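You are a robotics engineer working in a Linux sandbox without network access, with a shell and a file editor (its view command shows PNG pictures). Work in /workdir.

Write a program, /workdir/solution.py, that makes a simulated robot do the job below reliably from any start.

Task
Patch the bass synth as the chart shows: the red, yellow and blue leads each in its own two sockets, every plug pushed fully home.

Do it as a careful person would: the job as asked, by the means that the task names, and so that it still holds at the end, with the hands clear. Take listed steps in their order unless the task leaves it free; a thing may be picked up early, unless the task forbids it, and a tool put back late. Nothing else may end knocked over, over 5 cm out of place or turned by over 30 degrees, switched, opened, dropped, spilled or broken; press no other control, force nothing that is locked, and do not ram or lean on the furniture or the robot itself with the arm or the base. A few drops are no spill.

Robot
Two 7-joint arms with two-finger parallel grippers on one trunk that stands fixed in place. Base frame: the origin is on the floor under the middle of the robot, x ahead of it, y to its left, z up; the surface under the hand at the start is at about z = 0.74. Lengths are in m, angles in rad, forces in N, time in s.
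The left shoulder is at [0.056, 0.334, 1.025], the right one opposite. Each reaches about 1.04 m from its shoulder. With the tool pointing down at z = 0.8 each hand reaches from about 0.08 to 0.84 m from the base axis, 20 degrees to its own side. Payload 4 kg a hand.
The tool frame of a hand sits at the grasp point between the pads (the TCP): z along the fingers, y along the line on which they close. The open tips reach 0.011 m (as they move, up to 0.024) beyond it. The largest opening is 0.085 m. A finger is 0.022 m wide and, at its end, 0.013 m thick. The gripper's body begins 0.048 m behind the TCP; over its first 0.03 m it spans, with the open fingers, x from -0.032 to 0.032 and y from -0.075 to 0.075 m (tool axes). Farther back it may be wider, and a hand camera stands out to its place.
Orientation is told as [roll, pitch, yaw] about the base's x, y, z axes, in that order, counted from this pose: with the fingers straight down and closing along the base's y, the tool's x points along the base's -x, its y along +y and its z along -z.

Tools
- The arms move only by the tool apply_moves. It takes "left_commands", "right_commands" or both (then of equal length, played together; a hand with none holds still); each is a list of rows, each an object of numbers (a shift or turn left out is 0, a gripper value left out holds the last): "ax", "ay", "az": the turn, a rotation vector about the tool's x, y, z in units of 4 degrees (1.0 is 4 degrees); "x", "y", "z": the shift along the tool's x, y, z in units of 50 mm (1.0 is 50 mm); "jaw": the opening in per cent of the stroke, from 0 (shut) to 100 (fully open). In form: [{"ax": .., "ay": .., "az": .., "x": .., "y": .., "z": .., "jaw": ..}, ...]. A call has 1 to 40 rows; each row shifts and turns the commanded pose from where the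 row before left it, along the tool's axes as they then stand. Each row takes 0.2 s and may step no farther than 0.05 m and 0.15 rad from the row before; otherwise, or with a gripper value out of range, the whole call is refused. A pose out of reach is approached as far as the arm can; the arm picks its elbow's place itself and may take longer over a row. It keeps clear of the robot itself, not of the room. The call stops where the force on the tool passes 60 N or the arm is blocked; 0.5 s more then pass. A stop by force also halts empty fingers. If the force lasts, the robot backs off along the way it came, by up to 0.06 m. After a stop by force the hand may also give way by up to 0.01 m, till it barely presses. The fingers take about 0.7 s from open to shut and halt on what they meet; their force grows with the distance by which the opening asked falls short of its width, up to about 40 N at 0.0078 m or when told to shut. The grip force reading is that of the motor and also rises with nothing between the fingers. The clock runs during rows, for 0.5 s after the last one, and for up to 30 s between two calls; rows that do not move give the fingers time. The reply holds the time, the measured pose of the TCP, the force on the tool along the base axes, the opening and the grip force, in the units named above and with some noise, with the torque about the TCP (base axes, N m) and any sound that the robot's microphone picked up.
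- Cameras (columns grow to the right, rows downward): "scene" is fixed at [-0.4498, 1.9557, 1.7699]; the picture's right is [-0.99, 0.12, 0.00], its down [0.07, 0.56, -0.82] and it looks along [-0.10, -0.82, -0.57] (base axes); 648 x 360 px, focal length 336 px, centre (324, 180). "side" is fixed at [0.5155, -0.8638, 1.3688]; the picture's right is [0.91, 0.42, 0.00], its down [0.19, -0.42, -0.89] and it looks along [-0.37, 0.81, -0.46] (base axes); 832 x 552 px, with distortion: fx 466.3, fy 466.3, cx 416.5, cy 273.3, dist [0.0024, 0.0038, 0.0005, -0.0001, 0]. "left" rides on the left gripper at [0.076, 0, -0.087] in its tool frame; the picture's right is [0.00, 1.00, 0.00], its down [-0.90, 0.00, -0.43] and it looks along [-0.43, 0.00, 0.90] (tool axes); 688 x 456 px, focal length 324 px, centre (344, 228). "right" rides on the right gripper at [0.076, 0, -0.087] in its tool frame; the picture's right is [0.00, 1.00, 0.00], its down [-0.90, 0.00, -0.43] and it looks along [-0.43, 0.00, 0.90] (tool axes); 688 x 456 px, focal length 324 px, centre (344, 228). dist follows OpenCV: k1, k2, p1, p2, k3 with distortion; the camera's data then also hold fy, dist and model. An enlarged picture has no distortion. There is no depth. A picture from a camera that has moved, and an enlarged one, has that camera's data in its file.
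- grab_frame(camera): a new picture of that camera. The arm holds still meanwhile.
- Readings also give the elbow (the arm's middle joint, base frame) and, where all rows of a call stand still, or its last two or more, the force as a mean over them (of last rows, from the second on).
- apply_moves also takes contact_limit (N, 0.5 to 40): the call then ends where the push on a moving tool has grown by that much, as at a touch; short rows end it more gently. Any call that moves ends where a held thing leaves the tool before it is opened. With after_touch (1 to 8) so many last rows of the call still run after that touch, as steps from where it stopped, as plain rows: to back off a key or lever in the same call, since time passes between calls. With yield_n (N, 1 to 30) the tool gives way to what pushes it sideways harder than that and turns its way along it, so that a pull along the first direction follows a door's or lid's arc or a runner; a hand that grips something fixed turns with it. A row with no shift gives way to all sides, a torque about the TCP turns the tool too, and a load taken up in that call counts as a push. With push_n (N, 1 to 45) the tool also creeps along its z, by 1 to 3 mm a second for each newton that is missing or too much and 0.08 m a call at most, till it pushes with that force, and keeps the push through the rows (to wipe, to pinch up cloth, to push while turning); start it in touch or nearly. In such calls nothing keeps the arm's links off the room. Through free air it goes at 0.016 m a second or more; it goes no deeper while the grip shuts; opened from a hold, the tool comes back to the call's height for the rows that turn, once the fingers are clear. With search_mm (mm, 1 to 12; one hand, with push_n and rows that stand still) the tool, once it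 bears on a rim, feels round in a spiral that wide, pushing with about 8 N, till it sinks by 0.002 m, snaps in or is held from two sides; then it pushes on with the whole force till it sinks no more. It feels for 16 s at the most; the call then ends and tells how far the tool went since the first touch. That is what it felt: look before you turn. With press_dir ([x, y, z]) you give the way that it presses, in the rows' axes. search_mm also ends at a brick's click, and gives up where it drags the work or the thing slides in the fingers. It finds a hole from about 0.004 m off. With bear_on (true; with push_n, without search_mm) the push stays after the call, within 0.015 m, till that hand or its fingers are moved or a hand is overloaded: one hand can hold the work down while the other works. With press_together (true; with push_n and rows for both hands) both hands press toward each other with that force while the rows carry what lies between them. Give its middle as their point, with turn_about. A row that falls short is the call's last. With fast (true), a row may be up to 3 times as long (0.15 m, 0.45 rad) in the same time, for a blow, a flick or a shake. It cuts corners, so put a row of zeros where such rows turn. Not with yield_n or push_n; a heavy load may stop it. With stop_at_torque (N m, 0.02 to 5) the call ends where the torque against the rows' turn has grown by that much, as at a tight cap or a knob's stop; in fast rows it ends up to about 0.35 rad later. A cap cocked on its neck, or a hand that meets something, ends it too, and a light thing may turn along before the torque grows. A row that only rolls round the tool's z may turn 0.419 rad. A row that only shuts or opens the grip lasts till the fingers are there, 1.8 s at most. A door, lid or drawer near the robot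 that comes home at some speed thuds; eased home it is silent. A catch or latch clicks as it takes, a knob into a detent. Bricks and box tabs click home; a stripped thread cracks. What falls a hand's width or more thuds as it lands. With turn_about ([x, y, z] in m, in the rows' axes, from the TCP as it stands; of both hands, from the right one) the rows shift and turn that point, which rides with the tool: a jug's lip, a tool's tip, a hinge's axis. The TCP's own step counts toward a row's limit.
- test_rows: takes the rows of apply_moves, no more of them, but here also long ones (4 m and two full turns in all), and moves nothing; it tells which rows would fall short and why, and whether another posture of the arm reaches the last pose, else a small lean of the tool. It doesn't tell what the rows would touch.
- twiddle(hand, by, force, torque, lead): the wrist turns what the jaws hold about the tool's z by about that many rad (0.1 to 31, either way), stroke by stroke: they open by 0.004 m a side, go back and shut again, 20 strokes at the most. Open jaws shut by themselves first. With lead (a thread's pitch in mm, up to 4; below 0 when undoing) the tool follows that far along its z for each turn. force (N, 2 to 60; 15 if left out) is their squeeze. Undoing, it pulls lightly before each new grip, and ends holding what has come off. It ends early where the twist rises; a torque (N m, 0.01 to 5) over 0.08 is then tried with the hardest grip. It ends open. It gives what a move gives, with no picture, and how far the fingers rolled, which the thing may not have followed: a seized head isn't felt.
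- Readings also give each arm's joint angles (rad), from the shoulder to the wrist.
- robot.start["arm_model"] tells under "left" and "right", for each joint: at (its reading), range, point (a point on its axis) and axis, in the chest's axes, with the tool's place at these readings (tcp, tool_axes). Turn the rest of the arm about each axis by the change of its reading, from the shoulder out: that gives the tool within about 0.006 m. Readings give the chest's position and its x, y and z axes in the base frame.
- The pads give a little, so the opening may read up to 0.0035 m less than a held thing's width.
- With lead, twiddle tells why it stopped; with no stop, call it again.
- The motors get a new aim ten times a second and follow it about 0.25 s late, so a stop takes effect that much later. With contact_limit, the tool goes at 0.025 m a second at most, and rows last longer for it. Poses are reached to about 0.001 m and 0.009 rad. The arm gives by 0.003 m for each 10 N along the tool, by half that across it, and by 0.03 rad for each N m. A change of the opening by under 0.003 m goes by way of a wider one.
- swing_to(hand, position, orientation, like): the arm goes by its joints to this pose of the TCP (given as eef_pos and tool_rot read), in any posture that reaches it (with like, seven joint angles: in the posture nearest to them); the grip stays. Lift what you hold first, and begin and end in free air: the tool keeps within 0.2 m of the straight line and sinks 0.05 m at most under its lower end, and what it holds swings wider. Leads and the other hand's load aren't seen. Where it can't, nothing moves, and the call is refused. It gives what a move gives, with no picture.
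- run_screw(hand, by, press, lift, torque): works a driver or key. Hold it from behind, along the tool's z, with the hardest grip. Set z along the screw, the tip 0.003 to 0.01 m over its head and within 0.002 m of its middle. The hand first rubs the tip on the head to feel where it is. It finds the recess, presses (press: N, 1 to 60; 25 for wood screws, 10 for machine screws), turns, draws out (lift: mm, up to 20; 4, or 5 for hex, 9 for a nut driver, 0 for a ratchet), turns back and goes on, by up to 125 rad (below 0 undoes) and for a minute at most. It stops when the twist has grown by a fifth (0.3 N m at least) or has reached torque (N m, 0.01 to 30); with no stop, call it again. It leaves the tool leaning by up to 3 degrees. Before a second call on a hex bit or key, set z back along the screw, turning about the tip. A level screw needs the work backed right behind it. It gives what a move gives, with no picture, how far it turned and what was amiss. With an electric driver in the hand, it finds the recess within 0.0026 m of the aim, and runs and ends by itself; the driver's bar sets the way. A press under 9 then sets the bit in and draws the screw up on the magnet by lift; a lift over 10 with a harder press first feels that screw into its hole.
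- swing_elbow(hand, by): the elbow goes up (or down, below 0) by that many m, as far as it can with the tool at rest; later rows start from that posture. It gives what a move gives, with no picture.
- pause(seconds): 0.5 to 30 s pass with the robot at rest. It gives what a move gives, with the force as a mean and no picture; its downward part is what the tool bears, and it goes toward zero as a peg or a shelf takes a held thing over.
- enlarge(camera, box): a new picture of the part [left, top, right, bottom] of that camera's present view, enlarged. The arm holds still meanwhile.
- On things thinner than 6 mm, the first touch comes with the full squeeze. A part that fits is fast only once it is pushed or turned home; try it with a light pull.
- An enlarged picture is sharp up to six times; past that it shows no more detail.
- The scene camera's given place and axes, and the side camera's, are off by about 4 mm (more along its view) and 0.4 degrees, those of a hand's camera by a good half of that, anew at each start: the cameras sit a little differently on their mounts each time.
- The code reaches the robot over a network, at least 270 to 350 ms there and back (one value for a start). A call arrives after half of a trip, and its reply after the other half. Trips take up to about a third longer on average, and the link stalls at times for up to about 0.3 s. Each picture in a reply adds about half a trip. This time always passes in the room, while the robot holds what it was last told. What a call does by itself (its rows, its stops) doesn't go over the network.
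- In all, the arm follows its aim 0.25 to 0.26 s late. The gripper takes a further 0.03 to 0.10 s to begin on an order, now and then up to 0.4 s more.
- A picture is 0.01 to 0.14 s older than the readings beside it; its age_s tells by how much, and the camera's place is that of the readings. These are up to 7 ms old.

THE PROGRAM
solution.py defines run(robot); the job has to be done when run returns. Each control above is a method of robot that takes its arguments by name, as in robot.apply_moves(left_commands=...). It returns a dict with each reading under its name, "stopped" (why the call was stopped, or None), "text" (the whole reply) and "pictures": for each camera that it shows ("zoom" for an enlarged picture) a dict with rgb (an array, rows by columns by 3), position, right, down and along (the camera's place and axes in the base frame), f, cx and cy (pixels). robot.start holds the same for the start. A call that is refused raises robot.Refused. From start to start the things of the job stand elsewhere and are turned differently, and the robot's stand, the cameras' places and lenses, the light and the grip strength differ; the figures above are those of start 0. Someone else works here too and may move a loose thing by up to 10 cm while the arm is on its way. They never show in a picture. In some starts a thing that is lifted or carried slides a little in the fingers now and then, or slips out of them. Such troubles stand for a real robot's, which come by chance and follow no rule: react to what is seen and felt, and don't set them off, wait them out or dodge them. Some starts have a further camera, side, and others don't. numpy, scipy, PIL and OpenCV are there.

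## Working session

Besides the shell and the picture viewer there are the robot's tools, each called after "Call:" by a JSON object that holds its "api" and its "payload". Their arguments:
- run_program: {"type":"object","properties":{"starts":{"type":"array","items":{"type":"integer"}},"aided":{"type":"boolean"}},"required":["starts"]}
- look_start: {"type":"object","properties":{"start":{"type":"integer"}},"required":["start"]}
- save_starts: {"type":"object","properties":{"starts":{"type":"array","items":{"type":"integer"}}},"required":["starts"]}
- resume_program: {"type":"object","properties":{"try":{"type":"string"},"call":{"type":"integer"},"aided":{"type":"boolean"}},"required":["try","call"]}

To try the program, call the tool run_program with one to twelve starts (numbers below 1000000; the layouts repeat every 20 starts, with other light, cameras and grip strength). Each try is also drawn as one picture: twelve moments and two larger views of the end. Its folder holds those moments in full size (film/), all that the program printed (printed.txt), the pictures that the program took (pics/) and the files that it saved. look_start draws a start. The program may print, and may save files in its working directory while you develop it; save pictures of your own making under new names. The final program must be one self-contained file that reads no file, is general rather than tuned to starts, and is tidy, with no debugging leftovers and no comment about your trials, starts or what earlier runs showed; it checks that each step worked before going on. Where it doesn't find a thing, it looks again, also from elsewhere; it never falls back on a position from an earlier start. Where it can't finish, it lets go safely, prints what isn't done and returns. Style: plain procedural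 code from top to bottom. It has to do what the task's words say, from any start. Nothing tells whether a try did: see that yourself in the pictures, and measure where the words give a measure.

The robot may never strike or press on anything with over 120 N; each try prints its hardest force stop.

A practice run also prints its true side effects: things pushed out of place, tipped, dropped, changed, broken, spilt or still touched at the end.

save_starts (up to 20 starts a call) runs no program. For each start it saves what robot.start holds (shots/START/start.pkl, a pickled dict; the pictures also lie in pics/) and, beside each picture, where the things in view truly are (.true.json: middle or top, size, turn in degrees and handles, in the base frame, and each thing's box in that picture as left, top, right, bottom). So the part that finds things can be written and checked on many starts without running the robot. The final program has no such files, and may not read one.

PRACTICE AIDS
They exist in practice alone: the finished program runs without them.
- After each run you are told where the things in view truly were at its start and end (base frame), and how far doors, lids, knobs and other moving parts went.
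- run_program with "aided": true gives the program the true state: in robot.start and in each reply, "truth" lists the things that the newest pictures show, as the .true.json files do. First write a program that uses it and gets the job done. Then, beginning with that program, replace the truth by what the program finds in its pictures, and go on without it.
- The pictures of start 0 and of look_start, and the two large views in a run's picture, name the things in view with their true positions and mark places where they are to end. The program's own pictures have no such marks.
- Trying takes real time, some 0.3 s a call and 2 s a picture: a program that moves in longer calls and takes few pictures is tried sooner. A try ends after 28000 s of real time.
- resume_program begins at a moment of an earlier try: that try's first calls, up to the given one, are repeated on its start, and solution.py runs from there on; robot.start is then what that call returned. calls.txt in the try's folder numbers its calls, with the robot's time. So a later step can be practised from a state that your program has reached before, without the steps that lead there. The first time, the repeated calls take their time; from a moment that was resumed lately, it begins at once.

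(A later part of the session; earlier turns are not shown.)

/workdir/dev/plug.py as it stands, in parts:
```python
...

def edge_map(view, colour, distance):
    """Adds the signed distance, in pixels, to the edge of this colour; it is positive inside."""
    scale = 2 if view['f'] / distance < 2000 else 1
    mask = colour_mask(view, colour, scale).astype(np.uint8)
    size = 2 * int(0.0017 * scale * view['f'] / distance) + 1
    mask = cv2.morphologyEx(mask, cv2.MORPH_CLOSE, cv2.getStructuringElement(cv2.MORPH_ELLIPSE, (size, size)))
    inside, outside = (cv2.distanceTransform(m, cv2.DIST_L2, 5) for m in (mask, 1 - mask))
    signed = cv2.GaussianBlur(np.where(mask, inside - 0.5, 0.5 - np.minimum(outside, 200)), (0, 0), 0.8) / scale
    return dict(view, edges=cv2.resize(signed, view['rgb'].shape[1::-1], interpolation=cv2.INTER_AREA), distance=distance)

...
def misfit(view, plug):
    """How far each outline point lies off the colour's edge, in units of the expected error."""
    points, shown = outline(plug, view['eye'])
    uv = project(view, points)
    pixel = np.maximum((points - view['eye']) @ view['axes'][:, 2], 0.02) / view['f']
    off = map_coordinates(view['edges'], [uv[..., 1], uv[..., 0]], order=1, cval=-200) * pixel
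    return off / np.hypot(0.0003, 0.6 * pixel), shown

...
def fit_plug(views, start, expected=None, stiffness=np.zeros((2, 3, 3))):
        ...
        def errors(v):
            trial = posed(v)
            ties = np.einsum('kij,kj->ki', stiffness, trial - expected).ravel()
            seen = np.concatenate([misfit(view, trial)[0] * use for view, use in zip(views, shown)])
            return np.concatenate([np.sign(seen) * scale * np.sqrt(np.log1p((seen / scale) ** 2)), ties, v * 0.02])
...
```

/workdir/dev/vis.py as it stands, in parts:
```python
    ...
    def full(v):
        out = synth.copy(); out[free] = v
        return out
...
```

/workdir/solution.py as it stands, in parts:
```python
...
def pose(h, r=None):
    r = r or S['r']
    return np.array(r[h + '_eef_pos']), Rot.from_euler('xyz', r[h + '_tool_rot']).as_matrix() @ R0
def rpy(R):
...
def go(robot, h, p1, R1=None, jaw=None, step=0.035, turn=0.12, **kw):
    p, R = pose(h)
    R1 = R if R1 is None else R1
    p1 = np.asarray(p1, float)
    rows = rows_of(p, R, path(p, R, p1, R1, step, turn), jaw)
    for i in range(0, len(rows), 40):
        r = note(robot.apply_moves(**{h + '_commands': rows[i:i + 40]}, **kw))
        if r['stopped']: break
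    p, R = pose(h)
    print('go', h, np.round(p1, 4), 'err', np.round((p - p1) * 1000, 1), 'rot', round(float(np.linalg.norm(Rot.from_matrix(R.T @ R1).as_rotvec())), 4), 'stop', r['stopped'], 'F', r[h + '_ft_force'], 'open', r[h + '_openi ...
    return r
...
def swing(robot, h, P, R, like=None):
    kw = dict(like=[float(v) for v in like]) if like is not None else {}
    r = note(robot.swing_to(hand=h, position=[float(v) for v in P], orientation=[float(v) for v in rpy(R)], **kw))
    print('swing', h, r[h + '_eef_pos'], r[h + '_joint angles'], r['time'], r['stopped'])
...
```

View /tmp/m.png

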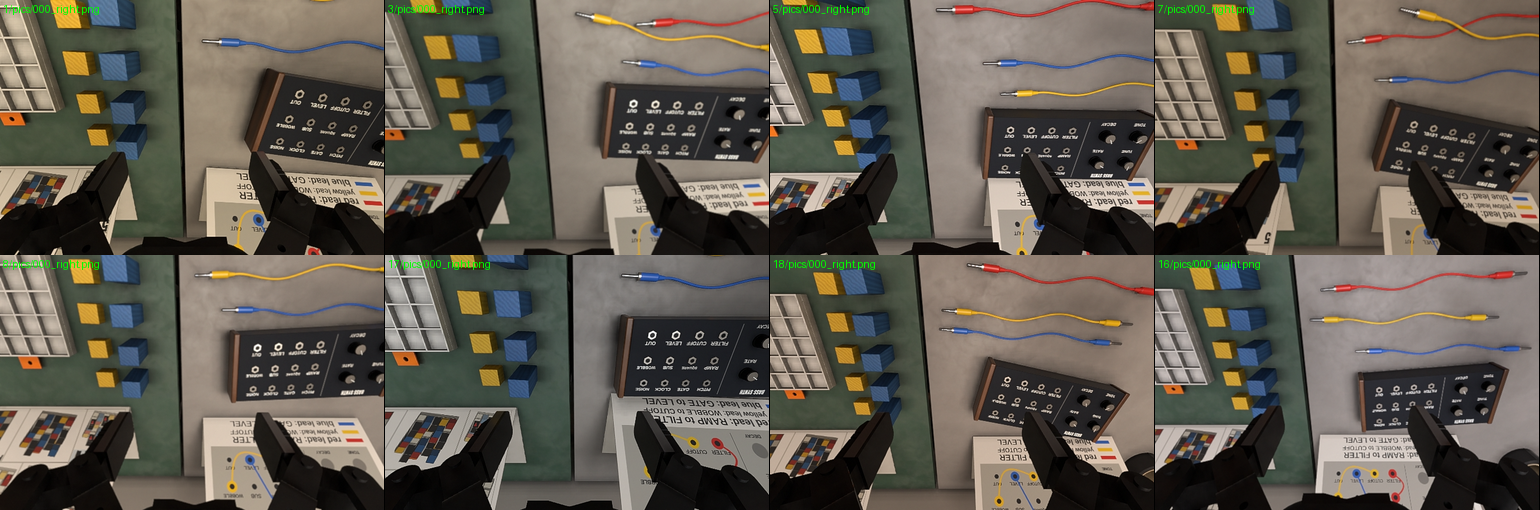

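```bash
cd /workdir && cat > dev/core.py <<'E'
"""Patches the bass synth as its chart shows.

One hand lifts a lead by a plug, the other hand takes the plug that then hangs down, and each
pushes its plug home. A pose is (position, axes); a plug is the array [grip point, direction of
the tip]; the synth is [x, y, z, yaw] at the top of its nuts. Units are m, rad and N.
"""
import itertools
from types import SimpleNamespace

import cv2
import numpy as np
from scipy.ndimage import map_coordinates
from scipy.optimize import least_squares
from scipy.spatial.transform import Rotation as Rot

UP = np.array([0.0, 0.0, 1.0])
TABLE = 0.74
COLOURS = ('red', 'yellow', 'blue')
SIDE = {'left': 1.0, 'right': -1.0}
OTHER = {'left': 'right', 'right': 'left'}

# The synth: its sockets row by row from the back, in its own axes (x to the right, y to the back).
NAMES = 'PITCH GATE CLOCK NOISE RAMP SQUARE SUB WOBBLE FILTER CUTOFF LEVEL OUT'.split()
GRID = np.array([[0.041 * column, 0.045 - 0.046 * row] for row in range(3) for column in range(4)])
KNOBS = np.array([[x, y] for x in (-0.065, -0.127) for y in (-0.039, 0.023)])
CASE = np.array([0.172, 0.078])
NUT_TOP = TABLE + 0.058

# The plug: its barrel's radius, and the distances of shank end, barrel and grip point from the tip.
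RADIUS = 0.0064
SHANK, FRONT, MIDDLE, REAR = 0.030, 0.034, 0.051, 0.062

# The hand: it holds a plug slantwise, so that its camera sees the tip between the fingers.
TOOL_DOWN = np.diag([-1.0, 1.0, -1.0])
GRIP_ANGLE = np.radians(55)
GRIP_DEPTH = 0.019
OPEN = 28
WRIST = 0.31
ELBOW_OUT = [-0.9, 1.0, -1.5, 1.7, 1.0, 0.5, 0.3]
HAND_BOXES = np.array([
    [[-0.011, -0.026, -0.012], [0.011, 0.026, 0.024]],
    [[-0.016, -0.045, -0.048], [0.016, 0.045, -0.012]],
    [[-0.014, -0.076, -0.092], [0.014, 0.076, -0.042]],
    [[-0.038, -0.038, -0.300], [0.038, 0.038, -0.048]],
    [[-0.056, -0.020, -0.117], [0.000, 0.020, -0.078]],
    [[0.000, -0.025, -0.122], [0.097, 0.025, -0.082]],
    [[0.000, -0.046, -0.165], [0.076, 0.046, -0.140]]])


class Setback(Exception):
    """A step did not work out."""


def unit(v):
    return v / np.maximum(np.linalg.norm(v, axis=-1, keepdims=True), 1e-9)


def angle_between(a, b):
    return np.linalg.norm(Rot.from_matrix(a.T @ b).as_rotvec())


# ---------------------------------------------------------------- pictures

def make_view(picture, mount=np.zeros(6), grey=np.ones(3)):
    """A picture with its camera's pose, corrected by the error of the camera's mount."""
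    axes = Rot.from_matrix(np.column_stack([picture['right'], picture['down'], picture['along']])).as_matrix()
    return dict(rgb=np.asarray(picture['rgb']), eye=np.asarray(picture['position']) + axes @ mount[:3],
                axes=axes @ Rot.from_rotvec(mount[3:]).as_matrix(), f=picture['f'],
                centre=np.array([picture['cx'], picture['cy']]) - 0.5, grey=grey, picture=picture)


def project(view, points):
    local = (np.asarray(points) - view['eye']) @ view['axes']
    return local[..., :2] / np.maximum(local[..., 2:], 1e-3) * view['f'] + view['centre']


def rays(view, pixels):
    flat = (np.asarray(pixels, float) - view['centre']) / view['f']
    return np.concatenate([flat, np.ones_like(flat[..., :1])], -1) @ view['axes'].T


def on_plane(view, pixels, height):
    ray = rays(view, pixels)
    return view['eye'] + ray * (height - view['eye'][2]) / np.minimum(ray[..., 2:], -1e-3)


def sample(image, view, points, border=0):
    uv = project(view, points).astype(np.float32)
    return cv2.remap(image, uv[..., 0], uv[..., 1], cv2.INTER_LINEAR, borderMode=cv2.BORDER_CONSTANT, borderValue=border)


def table_grey(view):
    """The camera's colour cast, taken from the grey table."""
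    x, y = np.meshgrid(np.arange(0.25, 0.45, 0.004), np.arange(-0.3, 0.35, 0.004))
    seen = sample(view['rgb'], view, np.dstack([x, y, np.full_like(x, TABLE)])).reshape(-1, 3).astype(float)
    seen = seen[(seen.min(1) > 50) & (seen.max(1) < 250) & (seen.min(1) > 0.55 * seen.max(1))]
    return np.median(seen / seen.mean(1, keepdims=True), 0) if len(seen) > 100 else np.ones(3)


def colour_mask(view, colour, scale=1):
    smooth = cv2.GaussianBlur(view['rgb'].astype(np.float32), (0, 0), 0.7) / view['grey'].astype(np.float32)
    level = cv2.dilate(smooth.max(2), np.ones((3, 3), np.uint8)) + 20
    r, g, b = cv2.split(smooth)
    excess = {'red': (r - np.maximum(g, b)) / 0.30, 'yellow': (np.minimum(r, g) - b) / 0.25,
              'blue': np.minimum(b - r, 1.6 * (b - g)) / 0.29}[colour]
    return cv2.resize(excess / level, None, fx=scale, fy=scale, interpolation=cv2.INTER_CUBIC) > 1


# ---------------------------------------------------------------- finding the synth

def synth_axes(synth):
    c, s = np.cos(synth[3]), np.sin(synth[3])
    return np.array([[s, c, 0], [-c, s, 0], [0, 0, 1.0]])


def on_synth(synth, xy):
    return synth[:3] + np.asarray(xy) @ synth_axes(synth)[:, :2].T


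def hexagon(x, y):
    return np.maximum(np.abs(x), np.abs(x) * 0.5 + np.abs(y) * 0.866)


def brightness(view):
    return np.sqrt(view['rgb'].min(2).astype(np.float32) + 10)


def spot_synth(view):
    """Where the pattern of nuts and labels matches best: (score, synth)."""
    step = 0.002
    x, y = np.meshgrid(np.arange(-0.048, 0.1601, step), np.arange(-0.076, 0.0761, step))
    model = np.zeros(x.shape, np.float32)
    for gx, gy in GRID:
        model[(hexagon(x - gx, y - gy) < 0.007) & (np.hypot(x - gx, y - gy) > 0.003)] = 1
        model[(np.abs(x - gx) < 0.012) & (np.abs(y - gy - 0.0135) < 0.003)] = 0.5
    model = cv2.GaussianBlur(model, (0, 0), 0.7)
    light = cv2.GaussianBlur(brightness(view), (0, 0), max(0.5, view['f'] * step))
    u, v = np.meshgrid(np.arange(-0.44, 0.50, step), np.arange(-0.3, 0.3, step))
    found = []
    for yaw in np.radians(np.arange(-36, 37, 3)):
        guess = np.array([0.57, 0.0, NUT_TOP, yaw])
        flat = sample(light, view, on_synth(guess, np.dstack([u, v])), float(light.mean()))
        _, score, _, (i, j) = cv2.minMaxLoc(cv2.matchTemplate(flat, model, cv2.TM_CCOEFF_NORMED))
        found.append((score, np.append(on_synth(guess, [u[j, i] - x[0, 0], v[j, i] - y[0, 0]]), yaw)))
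    return max(found, key=lambda match: match[0])


def spot_nuts(view, synth, taken=()):
    """The free sockets' nuts near where they are expected: (their numbers, their pixels)."""
    step, reach = 0.00025, 28
    x, y = np.meshgrid(*[np.arange(-38, 39) * step] * 2)
    model = np.clip((0.0069 - hexagon(x, y)) / 0.0008 + 0.5, 0, 1).astype(np.float32)
    mask = ((np.hypot(x, y) > 0.0046) & (hexagon(x, y) < 0.0092) & (y < 0.009)).astype(np.float32)
    around = np.dstack(np.meshgrid(*[np.arange(-38 - reach, 39 + reach) * step] * 2))
    light = brightness(view)
    sockets, pixels = [], []
    for socket, place in enumerate(GRID):
        patch = sample(light, view, on_synth(synth, place + around))
        if socket in taken or patch[reach:-reach, reach:-reach].min() == 0:
            continue
        score = np.nan_to_num(cv2.matchTemplate(patch, model, cv2.TM_CCOEFF_NORMED, mask=mask), posinf=0, neginf=0)
        _, top, _, (i, j) = cv2.minMaxLoc(score)
        if top > 0.86 and 0 < min(i, j) and max(i, j) < 2 * reach:
            beside = ((score[j, i - 1], score[j, i + 1]), (score[j - 1, i], score[j + 1, i]))
            shift = [0.5 * (a - b) / min(a + b - 2 * top, -1e-9) for a, b in beside]
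            sockets.append(socket)
            pixels.append(project(view, on_synth(synth, place + (np.array([i, j]) - reach + shift) * step)))
    return sockets, np.array(pixels)


def nut_errors(view, synth, nuts):
    """How far, in mm, the nuts seen lie from those of this synth."""
    return 1000 * (on_plane(view, nuts[1], synth[2]) - on_synth(synth, GRID[nuts[0]]))[:, :2].ravel()


def fit_synth(view, synth, taken=(), least=4):
    """The synth's pose by the nuts in this view, or None if they do not bear it out."""
    nuts = spot_nuts(view, synth, taken)
    if len(nuts[0]) < least:
        return None
    fit = least_squares(lambda v: np.append(nut_errors(view, v, nuts), 150 * (v[2] - synth[2])), synth,
                        loss='soft_l1', f_scale=0.2)
    return fit.x if np.sum(np.hypot(fit.fun[:-1:2], fit.fun[1::2]) < 0.8) >= least else None


def search_synth(view, taken=()):
    score, synth = spot_synth(view)
    return fit_synth(view, synth, taken, 5) if score > 0.25 else None


# ---------------------------------------------------------------- finding plugs

def edge_map(view, colour, distance):
    """The view with the distance, in pixels, to the edge of this colour; it is positive inside."""
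    scale = 2 if view['f'] / distance < 2000 else 1
    size = 2 * int(0.0017 * scale * view['f'] / distance) + 1
    disc = cv2.getStructuringElement(cv2.MORPH_ELLIPSE, (size, size))
    mask = cv2.morphologyEx(colour_mask(view, colour, scale).astype(np.uint8), cv2.MORPH_CLOSE, disc)
    inside, outside = (np.minimum(cv2.distanceTransform(m, cv2.DIST_L2, 5), 200) for m in (mask, 1 - mask))
    signed = cv2.GaussianBlur(np.where(mask, inside - 0.5, 0.5 - outside), (0, 0), 0.8) / scale
    return dict(view, edges=cv2.resize(signed, view['rgb'].shape[1::-1], interpolation=cv2.INTER_AREA), distance=distance)


def outline(plug, eye):
    """Points round the coloured part of a plug (or of many) as seen from eye, and which of them show."""
    middle, axis = plug[..., None, 0, :], plug[..., None, 1, :]
    along = np.sum((eye - middle) * axis, -1) - MIDDLE
    across = eye - middle - axis * (along + MIDDLE)[..., None]
    off = np.maximum(np.linalg.norm(across, axis=-1), 0.01)
    flank = np.arccos(RADIUS / off)
    shoulder = np.arccos(np.clip((RADIUS + 0.667 * (along + REAR)) / off, -0.72, 0.72))
    sleeve = np.array([0.069, 0.073, 0.077])
    sleeve_radius = 0.0042 - 0.1 * (sleeve - 0.065)
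    place = np.concatenate([np.linspace(0.036, 0.060, 7), [FRONT] * 4, [REAR] * 3, sleeve])
    radius = np.concatenate([[RADIUS] * 14, sleeve_radius])
    angle = np.concatenate([flank * np.ones(7), flank * np.array([0.1, 0.3, 0.5, 0.7]),
                            flank + (shoulder - flank) * np.array([0.4, 0.7, 1.0]),
                            np.arccos(np.clip((sleeve_radius + 0.1 * (along + sleeve)) / off, -1, 1))], -1)
    slant = off / np.maximum(np.abs(along + place), 1e-3)
    shown = (place <= REAR) | (np.hypot(radius, (place - REAR) * slant) > 1.1 * RADIUS)
    near = middle + axis * (MIDDLE - place)[:, None] + unit(across) * (radius * np.cos(angle))[..., None]
    wide = np.cross(axis, unit(across)) * (radius * np.sin(angle))[..., None]
    return np.concatenate([near + wide, near - wide], -2), np.concatenate([shown, shown], -1)


def misfit(view, plug):
    """How far each outline point lies off the colour's edge, in units of the expected error."""
    points, shown = outline(plug, view['eye'])
    uv = project(view, points)
    pixel = np.maximum((points - view['eye']) @ view['axes'][:, 2], 0.02) / view['f']
    off = map_coordinates(view['edges'], [uv[..., 1], uv[..., 0]], order=1, cval=-200) * pixel
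    return off / np.hypot(0.0003, 0.6 * pixel), shown


def agreement(views, plug, leeway=1.6):
    """The share of a plug's outline that the views bear out."""
    fits = [misfit(view, plug) for view in views]
    return np.mean([np.sum(shown / (1 + (off / leeway) ** 4), -1) / np.sum(shown, -1) for off, shown in fits], 0)


def fit_plug(views, plug, expected=None, stiffness=np.zeros((2, 3, 3))):
    """Refines a plug's pose; stiffness ties its grip point and its direction to the expected ones."""
    expected = plug if expected is None else expected

    def moved(v, base):
        return np.array([base[0] + (v[:3] - 10) * 0.001, unit(base[1] + (v[3:] - 10) @ np.linalg.svd(base[1:])[2][1:] * 0.03)])

    def errors(v, base, shown, leeway):
        trial = moved(v, base)
        off = np.concatenate([misfit(view, trial)[0] * use for view, use in zip(views, shown)])
        ties = np.einsum('kij,kj->ki', stiffness, trial - expected).ravel()
        return np.concatenate([np.sign(off) * leeway * np.sqrt(np.log1p((off / leeway) ** 2)), ties, (v - 10) * 0.02])

    for leeway in (3.0, 1.0):
        shown = [misfit(view, plug)[1] for view in views]
        fit = least_squares(errors, np.full(5, 10.0), args=(plug, shown, leeway), diff_step=0.004, max_nfev=30, ftol=1e-4)
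        plug = moved(fit.x, plug)
    return plug


def thick_spots(view):
    """The pixels where the colour is about as thick as a barrel."""
    expected = RADIUS * view['f'] / view['distance']
    edges = view['edges']
    top = cv2.dilate(edges, np.ones((2 * int(1.6 * expected) + 1,) * 2, np.uint8))
    ridge = (edges > 0.86 * top) & (edges > 0.55 * expected) & (edges < 1.7 * expected)
    return cv2.connectedComponentsWithStats(ridge.astype(np.uint8))[3][1:]


def best_turn(views, middle, directions):
    trials = np.array([[middle + axis * shift, axis] for axis in directions for shift in (-0.004, 0.001, 0.006)])
    return trials[np.argmax(agreement(views, trials, 3.5))]


def lying_plugs(view, colour, synth):
    """The plugs of a colour that lie on the table or on the synth, as (score, plug)."""
    view = edge_map(view, colour, (view['eye'][2] - TABLE) / -view['axes'][2, 2])
    turns = np.radians(np.arange(0, 360, 10))
    level = np.column_stack([np.cos(turns), np.sin(turns), 0 * turns])
    found = []
    for pixel in thick_spots(view):
        middle = on_plane(view, pixel, NUT_TOP + RADIUS)
        if np.any(np.abs((middle - synth[:3]) @ synth_axes(synth))[:2] > CASE):
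            middle = on_plane(view, pixel, TABLE + RADIUS)
        if 0.15 < middle[0] < synth[0] + 0.1 and abs(middle[1] - synth[1]) < 0.48:
            plug = best_turn([view], middle, level)
            if agreement([view], plug, 3.5) > 0.55:
                plug = fit_plug([view], plug, stiffness=np.array([np.diag([0, 0, 2000.0]), np.diag([0, 0, 8.0])]))
                found.append((agreement([view], plug), plug))
    return [(score, plug) for score, plug in found if score > 0.72]


def plug_in_space(views, near, others):
    """The plug close to the point near that both views show, leaving out those at others; or None."""
    count = np.arange(300) + 0.5
    rise, turn = 1 - count / 150, count * 2.39996
    directions = np.column_stack([np.cos(turn) * np.sqrt(1 - rise ** 2), np.sin(turn) * np.sqrt(1 - rise ** 2), rise])
    best, best_rank = None, -np.inf
    for a, b in itertools.product(*[rays(view, thick_spots(view)) for view in views]):
        s, t = np.linalg.lstsq(np.column_stack([a, -b]), views[1]['eye'] - views[0]['eye'], rcond=None)[0]
        ends = views[0]['eye'] + s * a, views[1]['eye'] + t * b
        middle = np.mean(ends, 0)
        if np.linalg.norm(ends[0] - ends[1]) > 0.012 or np.linalg.norm(middle - near) > 0.15:
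            continue
        plug = fit_plug(views, best_turn(views, middle, directions))
        score = agreement(views, plug)
        rank = score - 1.5 * np.linalg.norm(plug[0] - near)
        trace('   cand', score, plug, plug[0] - near)  #DEV
        if score > 0.66 and rank > best_rank and all(np.linalg.norm(plug[0] - p) > 0.015 for p in others):
            best, best_rank = plug, rank
    return best


# ---------------------------------------------------------------- reading the chart

def dark_dots(view):
    light = cv2.GaussianBlur(view['rgb'].max(2), (0, 0), 1.0).astype(np.float32)
    paper = cv2.morphologyEx(light, cv2.MORPH_CLOSE, np.ones((31, 31), np.uint8))
    _, _, boxes, centres = cv2.connectedComponentsWithStats((light < 0.55 * paper).astype(np.uint8))
    width, height, area = boxes[:, 2], boxes[:, 3], boxes[:, 4]
    rounded = (np.maximum(width, height) < 1.5 * np.minimum(width, height)) & (area > 0.68 * width * height)
    return centres[rounded & (area > 35) & (area < 700)]


def read_chart(view):
    """The two sockets of each colour, by the rings round the chart's twelve dots; or None."""
    dots = dark_dots(view)
    lattice = np.array([[column, row] for row in range(3) for column in range(4)], float)
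    masks = {colour: colour_mask(view, colour) for colour in COLOURS}
    turns = np.linspace(0, 2 * np.pi, 24, endpoint=False)
    rings = lattice[:, None] + np.column_stack([0.175 * np.cos(turns), 0.155 * np.sin(turns)])
    for corner in dots:
        step = dots - corner
        rights = dots[(step[:, 0] > 100) & (np.abs(step[:, 1]) < 0.3 * step[:, 0])]
        downs = dots[(step[:, 1] > 70) & (np.abs(step[:, 0]) < 0.4 * step[:, 1])]
        for right, down in itertools.product(rights, downs):
            guess = corner + lattice @ np.array([(right - corner) / 3, (down - corner) / 2])
            gaps = np.linalg.norm(guess[:, None] - dots, axis=2)
            near = gaps.min(1) < 0.08 * np.linalg.norm(right - corner)
            if near.sum() < 11:
                continue
            seen = dots[gaps.argmin(1)][near]
            warp = cv2.findHomography(lattice[near], seen)[0]
            if warp is None or np.abs(cv2.perspectiveTransform(lattice[near][None], warp)[0] - seen).max() > 2.5:
                continue
            u, v = np.moveaxis(cv2.perspectiveTransform(rings, warp), 2, 0)
            share = {colour: map_coordinates(masks[colour].astype(float), [v, u], order=1).mean(1) for colour in COLOURS}
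            trace('chart', share)  #DEV
            chart = {colour: [int(k) for k in np.flatnonzero(share[colour] > 0.55)] for colour in COLOURS}
            if all(len(sockets) == 2 for sockets in chart.values()):
                return chart
    return None


# ---------------------------------------------------------------- moving

def pose(cell, hand):
    turn = Rot.from_euler('xyz', cell.reading[hand + '_tool_rot']).as_matrix()
    return np.array(cell.reading[hand + '_eef_pos']), turn @ TOOL_DOWN


def force(cell, hand):
    return np.array(cell.reading[hand + '_ft_force'])


def heard(cell, sound):
    return any(line.startswith('heard') and sound in line for line in cell.reading['text'].split('\n'))


def between(start, goal, share):
    turn = Rot.from_matrix(start[1].T @ goal[1]).as_rotvec()
    return start[0] + (goal[0] - start[0]) * share, start[1] @ Rot.from_rotvec(turn * share).as_matrix()


def rows_through(poses):
    rows = []
    for (here, axes), (there, next_axes) in zip(poses, poses[1:]):
        shift = axes.T @ (there - here) / 0.05
        turn = Rot.from_matrix(axes.T @ next_axes).as_rotvec(degrees=True) / 4
        rows.append({key: float(value) for key, value in zip(('x', 'y', 'z', 'ax', 'ay', 'az'), [*shift, *turn])})
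    return rows


def play(cell, rows, **options):
    """Plays the rows of one or both hands; tells whether they all ran."""
    for first in range(0, len(next(iter(rows.values()))), 40):
        commands = {hand + '_commands': hand_rows[first:first + 40] for hand, hand_rows in rows.items()}
        cell.reading = cell.robot.apply_moves(**commands, **options)
        trace_move(cell, rows)  #DEV
        if cell.reading['stopped']:
            return False
    return True


def glide(cell, goals, step=0.025):
    """Takes the hands to their goal poses in straight lines, with a soft start and end."""
    for _ in range(2):
        starts = {hand: pose(cell, hand) for hand in goals}
        length = max(max(np.linalg.norm(goals[hand][0] - starts[hand][0]), 0.3 * angle_between(starts[hand][1], goals[hand][1]))
                     for hand in goals)
        shares = 0.5 - 0.5 * np.cos(np.linspace(0, np.pi, int(length / step) + 3))
        if not play(cell, {hand: rows_through([between(starts[hand], goals[hand], s) for s in shares]) for hand in goals}):
            raise Setback(cell.reading['stopped'])
        ends = {hand: pose(cell, hand) for hand in goals}
        if all(np.linalg.norm(ends[hand][0] - goals[hand][0]) < 0.005 and angle_between(ends[hand][1], goals[hand][1]) < 0.04
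               for hand in goals):
            return
    raise Setback('a pose was not reached')


def settle(cell, hand, goal):
    """Works off what is left between the hand and its goal pose."""
    for _ in range(4):
        position, axes = pose(cell, hand)
        if np.linalg.norm(position - goal[0]) < 0.0004 and angle_between(axes, goal[1]) < 0.004:
            return
        glide(cell, {hand: goal})


def shift(cell, hand, by, step=0.002, **options):
    """Shifts a hand evenly; tells whether it went all the way."""
    position, axes = pose(cell, hand)
    shares = np.linspace(0, 1, int(np.linalg.norm(by) / step) + 2)
    return play(cell, {hand: rows_through([(position + by * s, axes) for s in shares])}, **options)


def set_jaw(cell, hand, opening):
    play(cell, {hand: [{'jaw': opening}]})


def in_reach(cell, hand, poses):
    reply = cell.robot.test_rows(**{hand + '_commands': rows_through([pose(cell, hand)] + poses)})
    trace('  reach', reply['text'][:200])  #DEV
    return 'short' not in reply['text']


def outward(hand, azimuth):
    """The level direction at this angle from the robot's side of the table toward the hand's own side."""
    return np.array([-np.cos(azimuth), SIDE[hand] * np.sin(azimuth), 0.0])


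def leaning(hand, azimuth, lean):
    """Tool axes for a hand that leans outward from its fingertips, with its camera on the inner side."""
    z = -outward(hand, azimuth) * np.sin(lean) - UP * np.cos(lean)
    x = -outward(hand, azimuth) * np.cos(lean) + UP * np.sin(lean)
    return np.column_stack([x, np.cross(z, x), z])


def viewing(cell, hand, target, azimuth, tilt, distance):
    """The pose from which the hand's camera looks at target, tilted so far from straight down."""
    camera, camera_axes = cell.camera[hand]
    axes = leaning(hand, azimuth, tilt - np.arctan2(camera_axes[0, 2], camera_axes[2, 2]))
    return target - axes @ (camera + camera_axes[:, 2] * distance), axes


def home_pose(cell, hand):
    return viewing(cell, hand, np.array([0.42, 0.22 * SIDE[hand], TABLE]), np.pi / 2, np.radians(20), 0.44)


def swing_home(cell, hand):
    position, axes = home_pose(cell, hand)
    turn = Rot.from_matrix(axes @ TOOL_DOWN).as_euler('xyz')
    cell.reading = cell.robot.swing_to(hand=hand, position=position.tolist(), orientation=turn.tolist(), like=ELBOW_OUT)
    trace_move(cell, [hand])  #DEV
    cell.posture[hand] = np.array(cell.reading[hand + '_joint angles'])


def go_home(cell, hand):
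    """Takes an empty hand up and out to where it overlooks its half of the table."""
    position, axes = pose(cell, hand)
    goal = home_pose(cell, hand)
    try:
        if position[2] < 0.95:
            clear = position - 0.04 * axes[:, 2]
            glide(cell, {hand: (clear + UP * max(0.0, 0.98 - clear[2]), axes)})
        if np.linalg.norm(position - goal[0]) > 0.01:
            glide(cell, {hand: goal}, 0.03)
    except Setback:
        swing_home(cell, hand)
    if np.abs(cell.reading[hand + '_joint angles'] - cell.posture[hand]).max() > 0.7:
        swing_home(cell, hand)


def look(cell, hand, target=None, zoom=2.0):
    """A view from a hand's camera, enlarged about the target if there is one."""
    if target is None:
        picture = cell.robot.grab_frame(camera=hand)['pictures'][hand]
    else:
        position, axes = pose(cell, hand)
        camera, camera_axes = cell.camera[hand]
        lens = make_view(cell.robot.start['pictures'][hand])
        lens.update(eye=position + axes @ camera, axes=axes @ camera_axes)
        size = np.array(lens['rgb'].shape[1::-1])
        corner = np.clip(project(lens, target) - size / zoom / 2, 0, size - size / zoom)
        box = [int(v) for v in (*corner, *(corner + size / zoom))]
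        picture = cell.robot.enlarge(camera=hand, box=box)['pictures']['zoom']
    trace_picture(cell, hand, picture)  #DEV
    return make_view(picture, cell.mount[hand], cell.grey[hand])


# ---------------------------------------------------------------- choosing poses

def hole(cell, socket):
    return on_synth(cell.synth, GRID[socket])


def obstacles(cell, seated):
    """Points on the synth, its knobs, the chart behind it and the plugs in these sockets."""
    x, y = np.meshgrid(np.linspace(-CASE[0], CASE[0], 58), np.linspace(-CASE[1], CASE[1], 27))
    top = on_synth(cell.synth, np.column_stack([x.ravel(), y.ravel()]))
    rim = top[(np.abs(x).ravel() == CASE[0]) | (np.abs(y).ravel() == CASE[1])]
    turns = np.linspace(0, 2 * np.pi, 8, endpoint=False)
    circle = np.column_stack([np.cos(turns), np.sin(turns)])
    knobs = on_synth(cell.synth, (KNOBS[:, None] + 0.012 * circle).reshape(-1, 2)) + 0.016 * UP
    y, z = (v.ravel() for v in np.meshgrid(np.arange(-0.3, 0.3, 0.015), np.arange(0.06, 0.27, 0.015)))
    chart = np.column_stack([top[:, 0].max() + 0.6 * z, cell.synth[1] + y, TABLE + z])
    plugs = [on_synth(cell.synth, GRID[socket] + RADIUS * circle) + height * UP
             for socket in seated for height in np.arange(0.008, 0.09, 0.008)]
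    return np.vstack([top, rim - 0.018 * UP, rim - 0.036 * UP, knobs, chart] + plugs)


def clearance(goal, points, boxes=HAND_BOXES):
    """The least distance between the hand at this pose and the points; below 0 where they are inside it."""
    local = (points - goal[0]) @ goal[1]
    local = local[np.abs(local + [0, 0, 0.1]).max(1) < 0.2]
    gap = np.abs(local[:, None] - boxes.mean(1)) - (boxes[:, 1] - boxes[:, 0]) / 2
    return np.min(np.linalg.norm(np.maximum(gap, 0), axis=2) + np.minimum(gap.max(2), 0), initial=0.1)


def strain(hand, goal):
    """How awkward a pose is for the arm: 0 if easy, over 1 if hardly in reach."""
    wrist = goal[0] - WRIST * goal[1][:, 2]
    reach = np.linalg.norm(wrist - [0.056, 0.334 * SIDE[hand], 1.025])
    return max(0, 0.32 - reach) / 0.06 + max(0, reach - 0.66) / 0.06 + max(0, 0.21 - wrist[0]) / 0.06


def crowding(room):
    """The cost of so little room."""
    return 10.0 if room < 0.001 else max(0, 0.012 - room) / 0.008


def grasps(cell, hand, plug, seated, leads):
    """Ways to take hold of a plug as (cost, pose), best first; those at another angle only serve to carry it."""
    points = obstacles(cell, seated)
    corners = np.array([list(itertools.product(*box.T)) for box in HAND_BOXES[1:]]).reshape(-1, 3)
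    found = []
    for azimuth, angle in itertools.product(np.radians(np.arange(-20, 141, 10)), (55, 90, 125, -55, -90, -125)):
        level = leaning(hand, azimuth, 0)[:, 1]
        y = unit(level - plug[1] * (level @ plug[1]))
        z = plug[1] * np.cos(np.radians(angle)) + np.cross(y, plug[1]) * np.sin(np.radians(angle))
        axes = np.column_stack([np.cross(y, z), y, z])
        if y @ level < 0.9 or z[2] > -0.3:
            continue
        lowest = plug[0, 2] - 0.011 * abs(axes[2, 0]) - 0.025 * abs(axes[2, 1]) - TABLE
        depth = max(GRIP_DEPTH, 0.024 + lowest / z[2])
        goal = (plug[0] - z * depth, axes)
        if depth > 0.029 or (goal[0] + corners @ axes.T)[:, 2].min() < TABLE + 0.008:
            continue
        cost = (crowding(clearance(goal, points)) + min(1.5, crowding(clearance(goal, leads, HAND_BOXES[:1]) + 0.006))
                + strain(hand, goal) + strain(hand, (goal[0] - 0.15 * z, axes)) / 2 + (angle != 55)
                + 0.3 * (azimuth - np.pi / 2) ** 2 + 3 * (1 - y @ level))
        found.append((cost, goal))
    return sorted((way for way in found if way[0] < 8), key=lambda way: way[0])


def upright(hand, grip, tip, azimuth):
    """The pose in which a plug, held as grip tells in the tool's axes, stands on its tip at this point."""
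    axes = leaning(hand, azimuth, GRIP_ANGLE)
    axes = Rot.align_vectors([-UP], [axes @ grip[1]])[0].as_matrix() @ axes
    return tip + MIDDLE * UP - axes @ grip[0], axes


def approaches(cell, hand, grip, socket, seated):
    """The sides from which a hand can bring its plug home in a socket as (cost, azimuth), best first."""
    points = obstacles(cell, seated)
    plugs = np.array([hole(cell, other) + h * UP for other in seated for h in (0.02, 0.05, 0.08, 0.11)]).reshape(-1, 3)
    found = []
    for azimuth in np.radians(np.arange(-25, 111, 5)):
        goal = upright(hand, grip, hole(cell, socket) - SHANK * UP, azimuth)
        cost = (crowding(clearance(goal, points) + 0.002) + crowding(clearance(goal, plugs) - 0.016) / 3
                + strain(hand, goal) + 0.3 * (azimuth - np.radians(75)) ** 2)
        found.append((cost, azimuth))
    return sorted(way for way in found if way[0] < 8)


def nominal_grip():
    return np.array([[0, 0, GRIP_DEPTH], [-np.sin(GRIP_ANGLE), 0, np.cos(GRIP_ANGLE)]])


def best_turns(cell, sockets, seated):
    """Which hand serves which of a lead's sockets, and in what order: (cost, [(hand, socket), ...])."""
    options = []
    for order, hands in itertools.product(itertools.permutations(sockets), itertools.permutations(SIDE)):
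        ways = [approaches(cell, hands[k], nominal_grip(), order[k], [*seated, *order[:k]]) for k in (0, 1)]
        if all(ways):
            crossed = SIDE[hands[0]] * (GRID[order[0], 0] - GRID[order[1], 0]) > 0
            options.append((ways[0][0][0] + ways[1][0][0] + 5 * crossed - 0.1 * ways[0][0][1], list(zip(hands, order))))
    return min(options, default=(30.0, None))


def lead_order(cell):
    """The order of the leads that leaves the hands most room."""
    costs = {}
    for count in range(3):
        for done in itertools.combinations(COLOURS, count):
            for colour in set(COLOURS) - set(done):
                seated = [socket for other in done for socket in cell.chart[other]]
                costs[frozenset(done), colour] = best_turns(cell, cell.chart[colour], seated)[0]
    trace('order costs', {(''.join(c[0] for c in k[0]), k[1]): round(v, 2) for k, v in costs.items()})  #DEV
    return min(itertools.permutations(COLOURS), key=lambda order: sum(costs[frozenset(order[:k]), order[k]] for k in range(3)))


# ---------------------------------------------------------------- looking round

def lookouts(cell, hand):
    """Takes an empty hand to one place after another that overlooks the table, and gives the view from each."""
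    go_home(cell, hand)
    yield look(cell, hand)
    for x, y, azimuth, tilt in ((0.52, 0.02, 70, 25), (0.34, 0.10, 95, 5), (0.50, 0.36, 80, 0)):
        try:
            target = np.array([x, y * SIDE[hand], TABLE])
            glide(cell, {hand: viewing(cell, hand, target, np.radians(azimuth), np.radians(tilt), 0.44)})
        except Setback:
            continue
        yield look(cell, hand)
    go_home(cell, hand)


def find_synth(cell):
    """Finds the synth afresh, with the hands that are free."""
    free = [hand for hand in ('right', 'left') if hand not in cell.held]
    views = itertools.chain((look(cell, hand) for hand in ('right', 'left')), *[lookouts(cell, hand) for hand in free])
    for view in views:
        synth = search_synth(view, cell.seated)
        if synth is not None:
            cell.synth = np.array([synth[0], synth[1], cell.synth[2], synth[3]])
            trace('synth', synth)  #DEV
            return
    raise Setback('the synth was not found')


def calibrate(cell, hand):
    """Finds how a hand's camera sits on its mount, from three views of the sockets."""
    sights = []
    for azimuth, tilt in ((88, 32), (70, -8), (35, 12)):
        target = on_synth(cell.synth, GRID.mean(0))
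        position, axes = viewing(cell, hand, target, np.radians(azimuth), np.radians(tilt), 0.27)
        glide(cell, {hand: (position - 0.03 * axes[:, 0], axes)})
        view = look(cell, hand, target)
        synth = fit_synth(view, cell.synth, least=6)
        synth = search_synth(view) if synth is None else synth
        if synth is None:
            raise Setback('the sockets are not in view')
        sights.append((view['picture'], spot_nuts(view, synth)))

    def errors(v):
        seen = [nut_errors(make_view(picture, v[:6]), v[6:], nuts) / 0.15 for picture, nuts in sights]
        return np.concatenate(seen + [v[:3] / 0.003, v[3:6] / 0.004])

    fit = least_squares(errors, np.append(np.zeros(6), synth), loss='soft_l1', x_scale=0.001)
    trace('calib', hand, fit.x[:6] * 1000, fit.x[6:] * 1000, 'rms', 0.15 * fit.fun.std(), [len(s[1][0]) for s in sights])  #DEV
    if 0.15 * fit.fun.std() > 0.5 or np.abs(fit.x[:3]).max() > 0.015:
        raise Setback('the views of the synth disagree')
    cell.mount[hand], cell.synth = fit.x[:6], fit.x[6:]


def find_chart(cell, hand):
    for azimuth, tilt, aside in ((15, 42, 0.0), (25, 38, 0.06), (10, 42, -0.07)):
        target = np.array([cell.synth[0] + 0.2, cell.synth[1] + aside, TABLE + 0.11])
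        try:
            glide(cell, {hand: viewing(cell, hand, target, np.radians(azimuth), np.radians(tilt), 0.42)})
        except Setback:
            continue
        cell.chart = read_chart(look(cell, hand, target, 1.7))
        if cell.chart:
            return
    raise Setback('the chart could not be read')


def note_leads(cell, view):
    """Remembers where on the table the view shows each colour."""
    x, y = np.meshgrid(np.arange(0.15, cell.synth[0] + 0.1, 0.002), np.arange(-0.48, 0.48, 0.002) + cell.synth[1])
    places = np.dstack([x, y, np.full_like(x, TABLE + 0.004)])
    for colour in COLOURS:
        seen = sample(colour_mask(view, colour).astype(np.uint8), view, places) > 0
        cell.leads[colour] = np.vstack([cell.leads[colour], places[seen]])


def other_leads(cell, colour):
    return np.vstack([cell.leads[other] for other in COLOURS if other != colour])


def easiest_plug(cell, colour):
    """The loose plug of a colour that is easiest to take, and the hand for it."""
    cell.leads = {name: np.zeros((0, 3)) for name in COLOURS}
    for hand in SIDE:
        go_home(cell, hand)
    plugs = []
    tours = [[look(cell, hand) for hand in SIDE]]
    for views in itertools.chain(tours, ([view] for hand in SIDE for view in lookouts(cell, hand))):
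        for view in views:
            synth = search_synth(view, cell.seated)
            if synth is not None and np.linalg.norm(synth[:2] - cell.synth[:2]) > 0.005:
                cell.synth = np.array([synth[0], synth[1], cell.synth[2], synth[3]])
            note_leads(cell, view)
            plugs += lying_plugs(view, colour, cell.synth)
        options = [(way[0] + 4 * max(0, 0.9 - score), hand, plug) for score, plug in plugs for hand in SIDE
                   if all(np.linalg.norm(plug[0] - place) > 0.02 for place in cell.mistaken)
                   for way in grasps(cell, hand, plug, cell.seated, other_leads(cell, colour))[:1]]
        trace('plugs', colour, [(round(s, 2), p) for s, p in plugs], 'options', [(round(c, 2), h, p[0]) for c, h, p in options])  #DEV
        if options:
            return min(options, key=lambda option: option[0])[1:]
    cell.mistaken.clear()
    raise Setback(f'no {colour} plug can be reached')


# ---------------------------------------------------------------- taking hold

def in_world(cell, hand, grip):
    position, axes = pose(cell, hand)
    return np.array([position + axes @ grip[0], axes @ grip[1]])


def in_tool(cell, hand, plug):
    position, axes = pose(cell, hand)
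    return np.array([plug[0] - position, plug[1]]) @ axes


def holding(cell, hand):
    return 0.008 < cell.reading[hand + '_opening'] < 0.0165


def sight_plug(cell, hand, colour, guess, axes):
    """Measures a plug from two places behind the grip with these axes."""
    points = obstacles(cell, cell.seated)

    def stand(aside):
        return guess[0] + axes @ [-0.054, aside, -0.165], axes

    def cost(middle):
        return abs(middle) + sum(strain(hand, stand(middle + s)) + crowding(clearance(stand(middle + s), points) - 0.03)
                                 for s in (-0.05, 0.05))

    middle = min((0.0, -0.05, 0.05), key=cost)
    views = []
    for goal in sorted((stand(middle - 0.05), stand(middle + 0.05)), key=lambda g: np.linalg.norm(g[0] - pose(cell, hand)[0])):
        glide(cell, {hand: goal})
        views.append(edge_map(look(cell, hand, guess[0], 1.8), colour, 0.24))
    others = [in_world(cell, h, grip)[0] for h, grip in cell.held.items()]
    plug = plug_in_space(views, guess[0], others + [hole(cell, socket) + 0.02 * UP for socket in cell.seated])
    trace_fit(cell, 'sight', views, plug)  #DEV
    return plug


def choose_grasp(cell, hand, colour, plug):
    for _, goal in grasps(cell, hand, plug, cell.seated, other_leads(cell, colour))[:8]:
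        if in_reach(cell, hand, [(goal[0] - 0.12 * goal[1][:, 2], goal[1]), goal]):
            return goal
    raise Setback(f'the {colour} plug is out of reach')


def close_on(cell, hand, colour, plug, goal):
    """Closes the fingers on a plug, unless a last look shows that it has moved; tells whether it is held."""
    position, axes = goal
    glide(cell, {hand: (position - 0.11 * axes[:, 2], axes)})
    glide(cell, {hand: (position - 0.04 * axes[:, 2], axes)})
    view = edge_map(look(cell, hand, plug[0], 3.0), colour, 0.16)
    now = fit_plug([view], plug, stiffness=np.array([np.eye(3) / 0.002, np.eye(3) / 0.05]))
    trace_fit(cell, 'last look', [view], now, plug)  #DEV
    if agreement([view], now) < 0.55 or np.linalg.norm(now[0] - plug[0]) > 0.005:
        return False
    position = position + axes[:, 1] * ((now[0] - plug[0]) @ axes[:, 1])
    spare = 0.003 if (plug[0] - position) @ axes[:, 2] > GRIP_DEPTH + 0.001 else 0.0
    glide(cell, {hand: (position - 0.03 * axes[:, 2], axes)})
    if not (shift(cell, hand, 0.02 * axes[:, 2], 0.004, contact_limit=4)
            and shift(cell, hand, position + spare * axes[:, 2] - pose(cell, hand)[0], contact_limit=3)):
        shift(cell, hand, -0.0005 * axes[:, 2])
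    trace('  short', (position - pose(cell, hand)[0]) @ axes * 1000)  #DEV
    if (position - pose(cell, hand)[0]) @ axes[:, 2] < 0.005:
        grip = in_tool(cell, hand, now) * [1, 0, 1]
        set_jaw(cell, hand, 0)
        if holding(cell, hand):
            cell.held[hand] = np.array([grip[0], unit(grip[1])])
            return True
        set_jaw(cell, hand, OPEN)
    shift(cell, hand, -0.05 * axes[:, 2], 0.01)
    return False


def take(cell, hand, colour, guess):
    """Takes hold of the plug that is about where guess tells."""
    set_jaw(cell, hand, OPEN)
    for _ in range(4):
        plug = sight_plug(cell, hand, colour, guess, choose_grasp(cell, hand, colour, guess)[1])
        if plug is None:
            cell.mistaken.append(guess[0])
            raise Setback(f'the {colour} plug is not where it was expected')
        well_seen = np.linalg.norm(plug[0] - guess[0]) < 0.06 and plug[1] @ guess[1] > 0.8
        if well_seen and close_on(cell, hand, colour, plug, choose_grasp(cell, hand, colour, plug)):
            return
        guess = plug
    raise Setback(f'the {colour} plug could not be gripped')


def measure_grip(cell, hand, colour, view=None, tip_height=None):
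    """Sees how the plug sits in the fingers now; tells whether that was plain to see."""
    axes = pose(cell, hand)[1]
    expected = in_world(cell, hand, cell.held[hand])
    view = edge_map(view or look(cell, hand, expected[0], 3.0), colour, 0.12)
    sight = unit(expected[0] - view['eye'])
    across = np.cross(axes[:, 1], sight)
    trials = np.array([[expected[0] + across * slide + sight * depth, Rot.from_rotvec(axes[:, 1] * turn).apply(expected[1])]
                       for slide in np.arange(-0.012, 0.0121, 0.001) for depth in np.arange(-0.012, 0.0121, 0.004)
                       for turn in np.radians(np.arange(-28, 45, 4))])
    change = np.linalg.norm(trials - expected, axis=2) @ [3.0, 0.08]
    plug = trials[np.argmax(agreement([view], trials, 2.5) - change)]
    stiffness = np.array([np.diag([400.0, 1000, 400]) @ axes.T, np.diag([5.0, 100, 5]) @ axes.T])
    if tip_height is not None:
        expected[0, 2] = tip_height + MIDDLE
        stiffness[0] = np.diag([200.0, 200, 10000])
    plug = fit_plug([view], plug, expected, stiffness)
    trace_fit(cell, 'grip', [view], plug, expected, hand)  #DEV
    if agreement([view], plug) < 0.55:
        return False
    cell.held[hand] = in_tool(cell, hand, plug)
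    return True


def fit_for_socket(grip):
    """Whether a plug held like this can be pushed home."""
    angle = np.degrees(np.arctan2(-grip[1, 0], grip[1, 2]))
    if not 47 < angle < 63:
        return False
    slid = -grip[0, 0] / grip[1, 0]
    return -0.007 < slid < 0.006 and 0.012 < grip[0, 2] + slid * grip[1, 2] < 0.029


def let_go(cell, hand):
    set_jaw(cell, hand, OPEN)
    cell.held.pop(hand, None)
    shift(cell, hand, -0.04 * pose(cell, hand)[1][:, 2], 0.005, contact_limit=5)


def station(cell):
    """The place over the table in front of the synth where a lead is taken in both hands."""
    return np.array([np.clip(cell.synth[0] - 0.18, 0.37, 0.46), 0.0, TABLE])


def lifted_pose(cell, hand):
    """The pose in which a hand lets the lead's other plug hang over the station."""
    grip = cell.held[hand]
    lean = np.clip(np.arctan2(-grip[1, 0], grip[1, 2]) - np.radians(45), -0.3, 0.6)
    axes = leaning(hand, np.pi / 2, lean)
    return station(cell) + [0, 0.12 * SIDE[hand], 0.35] - axes @ grip[0], axes


def hanging_plug(cell, hand):
    """About where the other plug hangs from the one in this hand."""
    middle, axis = in_world(cell, hand, cell.held[hand])
    inward = unit(-axis * [1, 1, 0])
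    return np.array([middle + inward * (0.10 + 0.03 * -axis[2]) - UP * (0.29 + 0.07 * axis[2]), -UP])


def side_by_side(cell):
    """Brings both hands with their plugs next to each other over the station."""
    goals = {hand: upright(hand, nominal_grip(), station(cell) + [0, 0.09 * SIDE[hand], 0.15], np.pi / 2) for hand in SIDE}
    glide(cell, goals, 0.018)


def hand_over(cell, colour, holder):
    """Lifts a lead by the plug in one hand and takes its other plug with the free hand."""
    position, axes = pose(cell, holder)
    goal = lifted_pose(cell, holder)
    if position[2] < 0.93:
        glide(cell, {holder: (np.array([position[0], position[1], 0.95]), axes)}, 0.015)
    glide(cell, {holder: goal}, 0.012)
    trace_hang(cell, holder)  #DEV
    take(cell, OTHER[holder], colour, hanging_plug(cell, holder))
    side_by_side(cell)


def give_up_grip(cell, hand):
    """Lets one of two held plugs hang again, so that it can be taken afresh."""
    holder = OTHER[hand]
    axes = leaning(hand, np.pi / 2, GRIP_ANGLE)
    glide(cell, {holder: lifted_pose(cell, holder), hand: (station(cell) + [0, 0.02 * SIDE[hand], 0.13], axes)}, 0.018)
    let_go(cell, hand)
    glide(cell, {hand: (pose(cell, hand)[0] - 0.1 * axes[:, 2], axes)})


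# ---------------------------------------------------------------- plugging in

def tip_of(cell, hand):
    middle, axis = in_world(cell, hand, cell.held[hand])
    return middle + MIDDLE * axis


def look_at_socket(cell, hand, colour, socket, tip_height=None):
    """Measures the synth and the held plug in one picture, so that the camera's own errors cancel."""
    view = look(cell, hand, hole(cell, socket) + 0.045 * UP, 2.0)
    synth = fit_synth(view, cell.synth, [*cell.seated, socket], 3)
    trace('  synth', None if synth is None else (synth - cell.synth) * 1000)  #DEV
    if synth is None:
        raise Setback('the sockets are not where they were')
    cell.synth = synth
    if not (measure_grip(cell, hand, colour, view, tip_height) and fit_for_socket(cell.held[hand])):
        cell.unfit.add(hand)
        raise Setback(f'the {colour} plug has slid in the fingers')


def find_opening(cell, hand, colour, socket, azimuth):
    """Lines the plug up over the socket and lets its tip in, trying again beside it where it meets the rim."""
    for height in (0.035, 0.008):
        glide(cell, {hand: upright(hand, cell.held[hand], hole(cell, socket) + height * UP, azimuth)}, 0.012)
        look_at_socket(cell, hand, colour, socket)
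    back = outward(hand, azimuth)
    for along, aside in ((0, 0), (0, 0), (1.5, 0), (-1.5, 0), (0, 1.3), (0, -1.3), (3, 0), (-3, 0)):
        aim = hole(cell, socket) + 0.001 * (along * back + aside * np.cross(UP, back))
        settle(cell, hand, upright(hand, cell.held[hand], aim + 0.005 * UP, azimuth))
        trace_tip(cell, hand, socket)  #DEV
        shift(cell, hand, -0.019 * UP, contact_limit=7)
        depth = hole(cell, socket)[2] - tip_of(cell, hand)[2]
        trace('  probe depth', depth * 1000, force(cell, hand))  #DEV
        if not holding(cell, hand):
            raise Setback(f'the {colour} plug has slipped out')
        if depth > 0.007:
            return
        try:
            look_at_socket(cell, hand, colour, socket, hole(cell, socket)[2] if depth < 0.004 else None)
        finally:
            shift(cell, hand, (0.007 + max(depth, 0)) * UP)
    cell.unfit.add(hand)
    raise Setback(f'the {colour} plug does not go into {NAMES[socket]}')


def relax(cell, hand):
    """Gives way until the hand neither pushes nor pulls."""
    for _ in range(6):
        if np.linalg.norm(force(cell, hand)) < 2.0:
            return
        shift(cell, hand, force(cell, hand) * [0.0002, 0.0002, 0.00035], 0.004)


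def push_home(cell, hand):
    """Pushes the plug down, giving way sideways, until it snaps in or goes no farther."""
    for _ in range(18):
        give = np.clip(force(cell, hand) * [1, 1, 0] * 0.00015, -0.001, 0.001)
        shift(cell, hand, give - 0.003 * UP)
        trace('  push', (cell.synth[2] - tip_of(cell, hand)[2]) * 1000, force(cell, hand), heard(cell, 'snap'))  #DEV
        if heard(cell, 'snap'):
            shift(cell, hand, -0.0015 * UP)
            break
        if force(cell, hand)[2] > 30 or cell.synth[2] - tip_of(cell, hand)[2] > SHANK + 0.006 or not holding(cell, hand):
            break
    relax(cell, hand)


def standing_out(cell, hand, colour, socket):
    """How far short of home the plug in a socket stands, as this hand sees it now; None if it sees none."""
    view = look(cell, hand, hole(cell, socket) + 0.03 * UP, 2.0)
    synth = fit_synth(view, cell.synth, [*cell.seated, socket], 3)
    if synth is None:
        return None
    home = np.array([on_synth(synth, GRID[socket]) + (MIDDLE - SHANK) * UP, -UP])
    view = edge_map(view, colour, (home[0] - view['eye']) @ view['axes'][:, 2])
    trials = np.array([[home[0] + height * UP, -UP] for height in np.arange(-0.002, 0.024, 0.001)])
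    stiffness = np.array([np.diag([10000.0, 10000, 0]), np.eye(3) * 100])
    plug = fit_plug([view], trials[np.argmax(agreement([view], trials, 2.5))], home, stiffness)
    trace_fit(cell, 'seated ' + NAMES[socket], [view], plug, home)  #DEV
    return plug[0, 2] - home[0, 2] if agreement([view], plug) > 0.55 else None


def plug_in(cell, hand, colour, socket):
    """Puts the plug in this hand into a socket and lets go of it."""
    for _, azimuth in approaches(cell, hand, cell.held[hand], socket, cell.seated)[:6]:
        path = [upright(hand, cell.held[hand], hole(cell, socket) + height * UP, azimuth) for height in (0.06, -SHANK)]
        if in_reach(cell, hand, path):
            break
    else:
        cell.unfit.add(hand)
        raise Setback(f'{NAMES[socket]} is out of reach')
    trace('plug in', hand, NAMES[socket], np.degrees(azimuth))  #DEV
    glide(cell, {hand: path[0]}, 0.015)
    find_opening(cell, hand, colour, socket, azimuth)
    push_home(cell, hand)
    let_go(cell, hand)
    cell.seated[socket] = colour
    standing_out(cell, hand, colour, socket)
    go_home(cell, hand)


def plug_in_both(cell, colour):
    turns = best_turns(cell, cell.chart[colour], list(cell.seated))[1]
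    if turns is None:
        raise Setback(f'there is no room at the sockets of the {colour} lead')
    goals, tips = {}, []
    for k, (hand, socket) in enumerate(turns):
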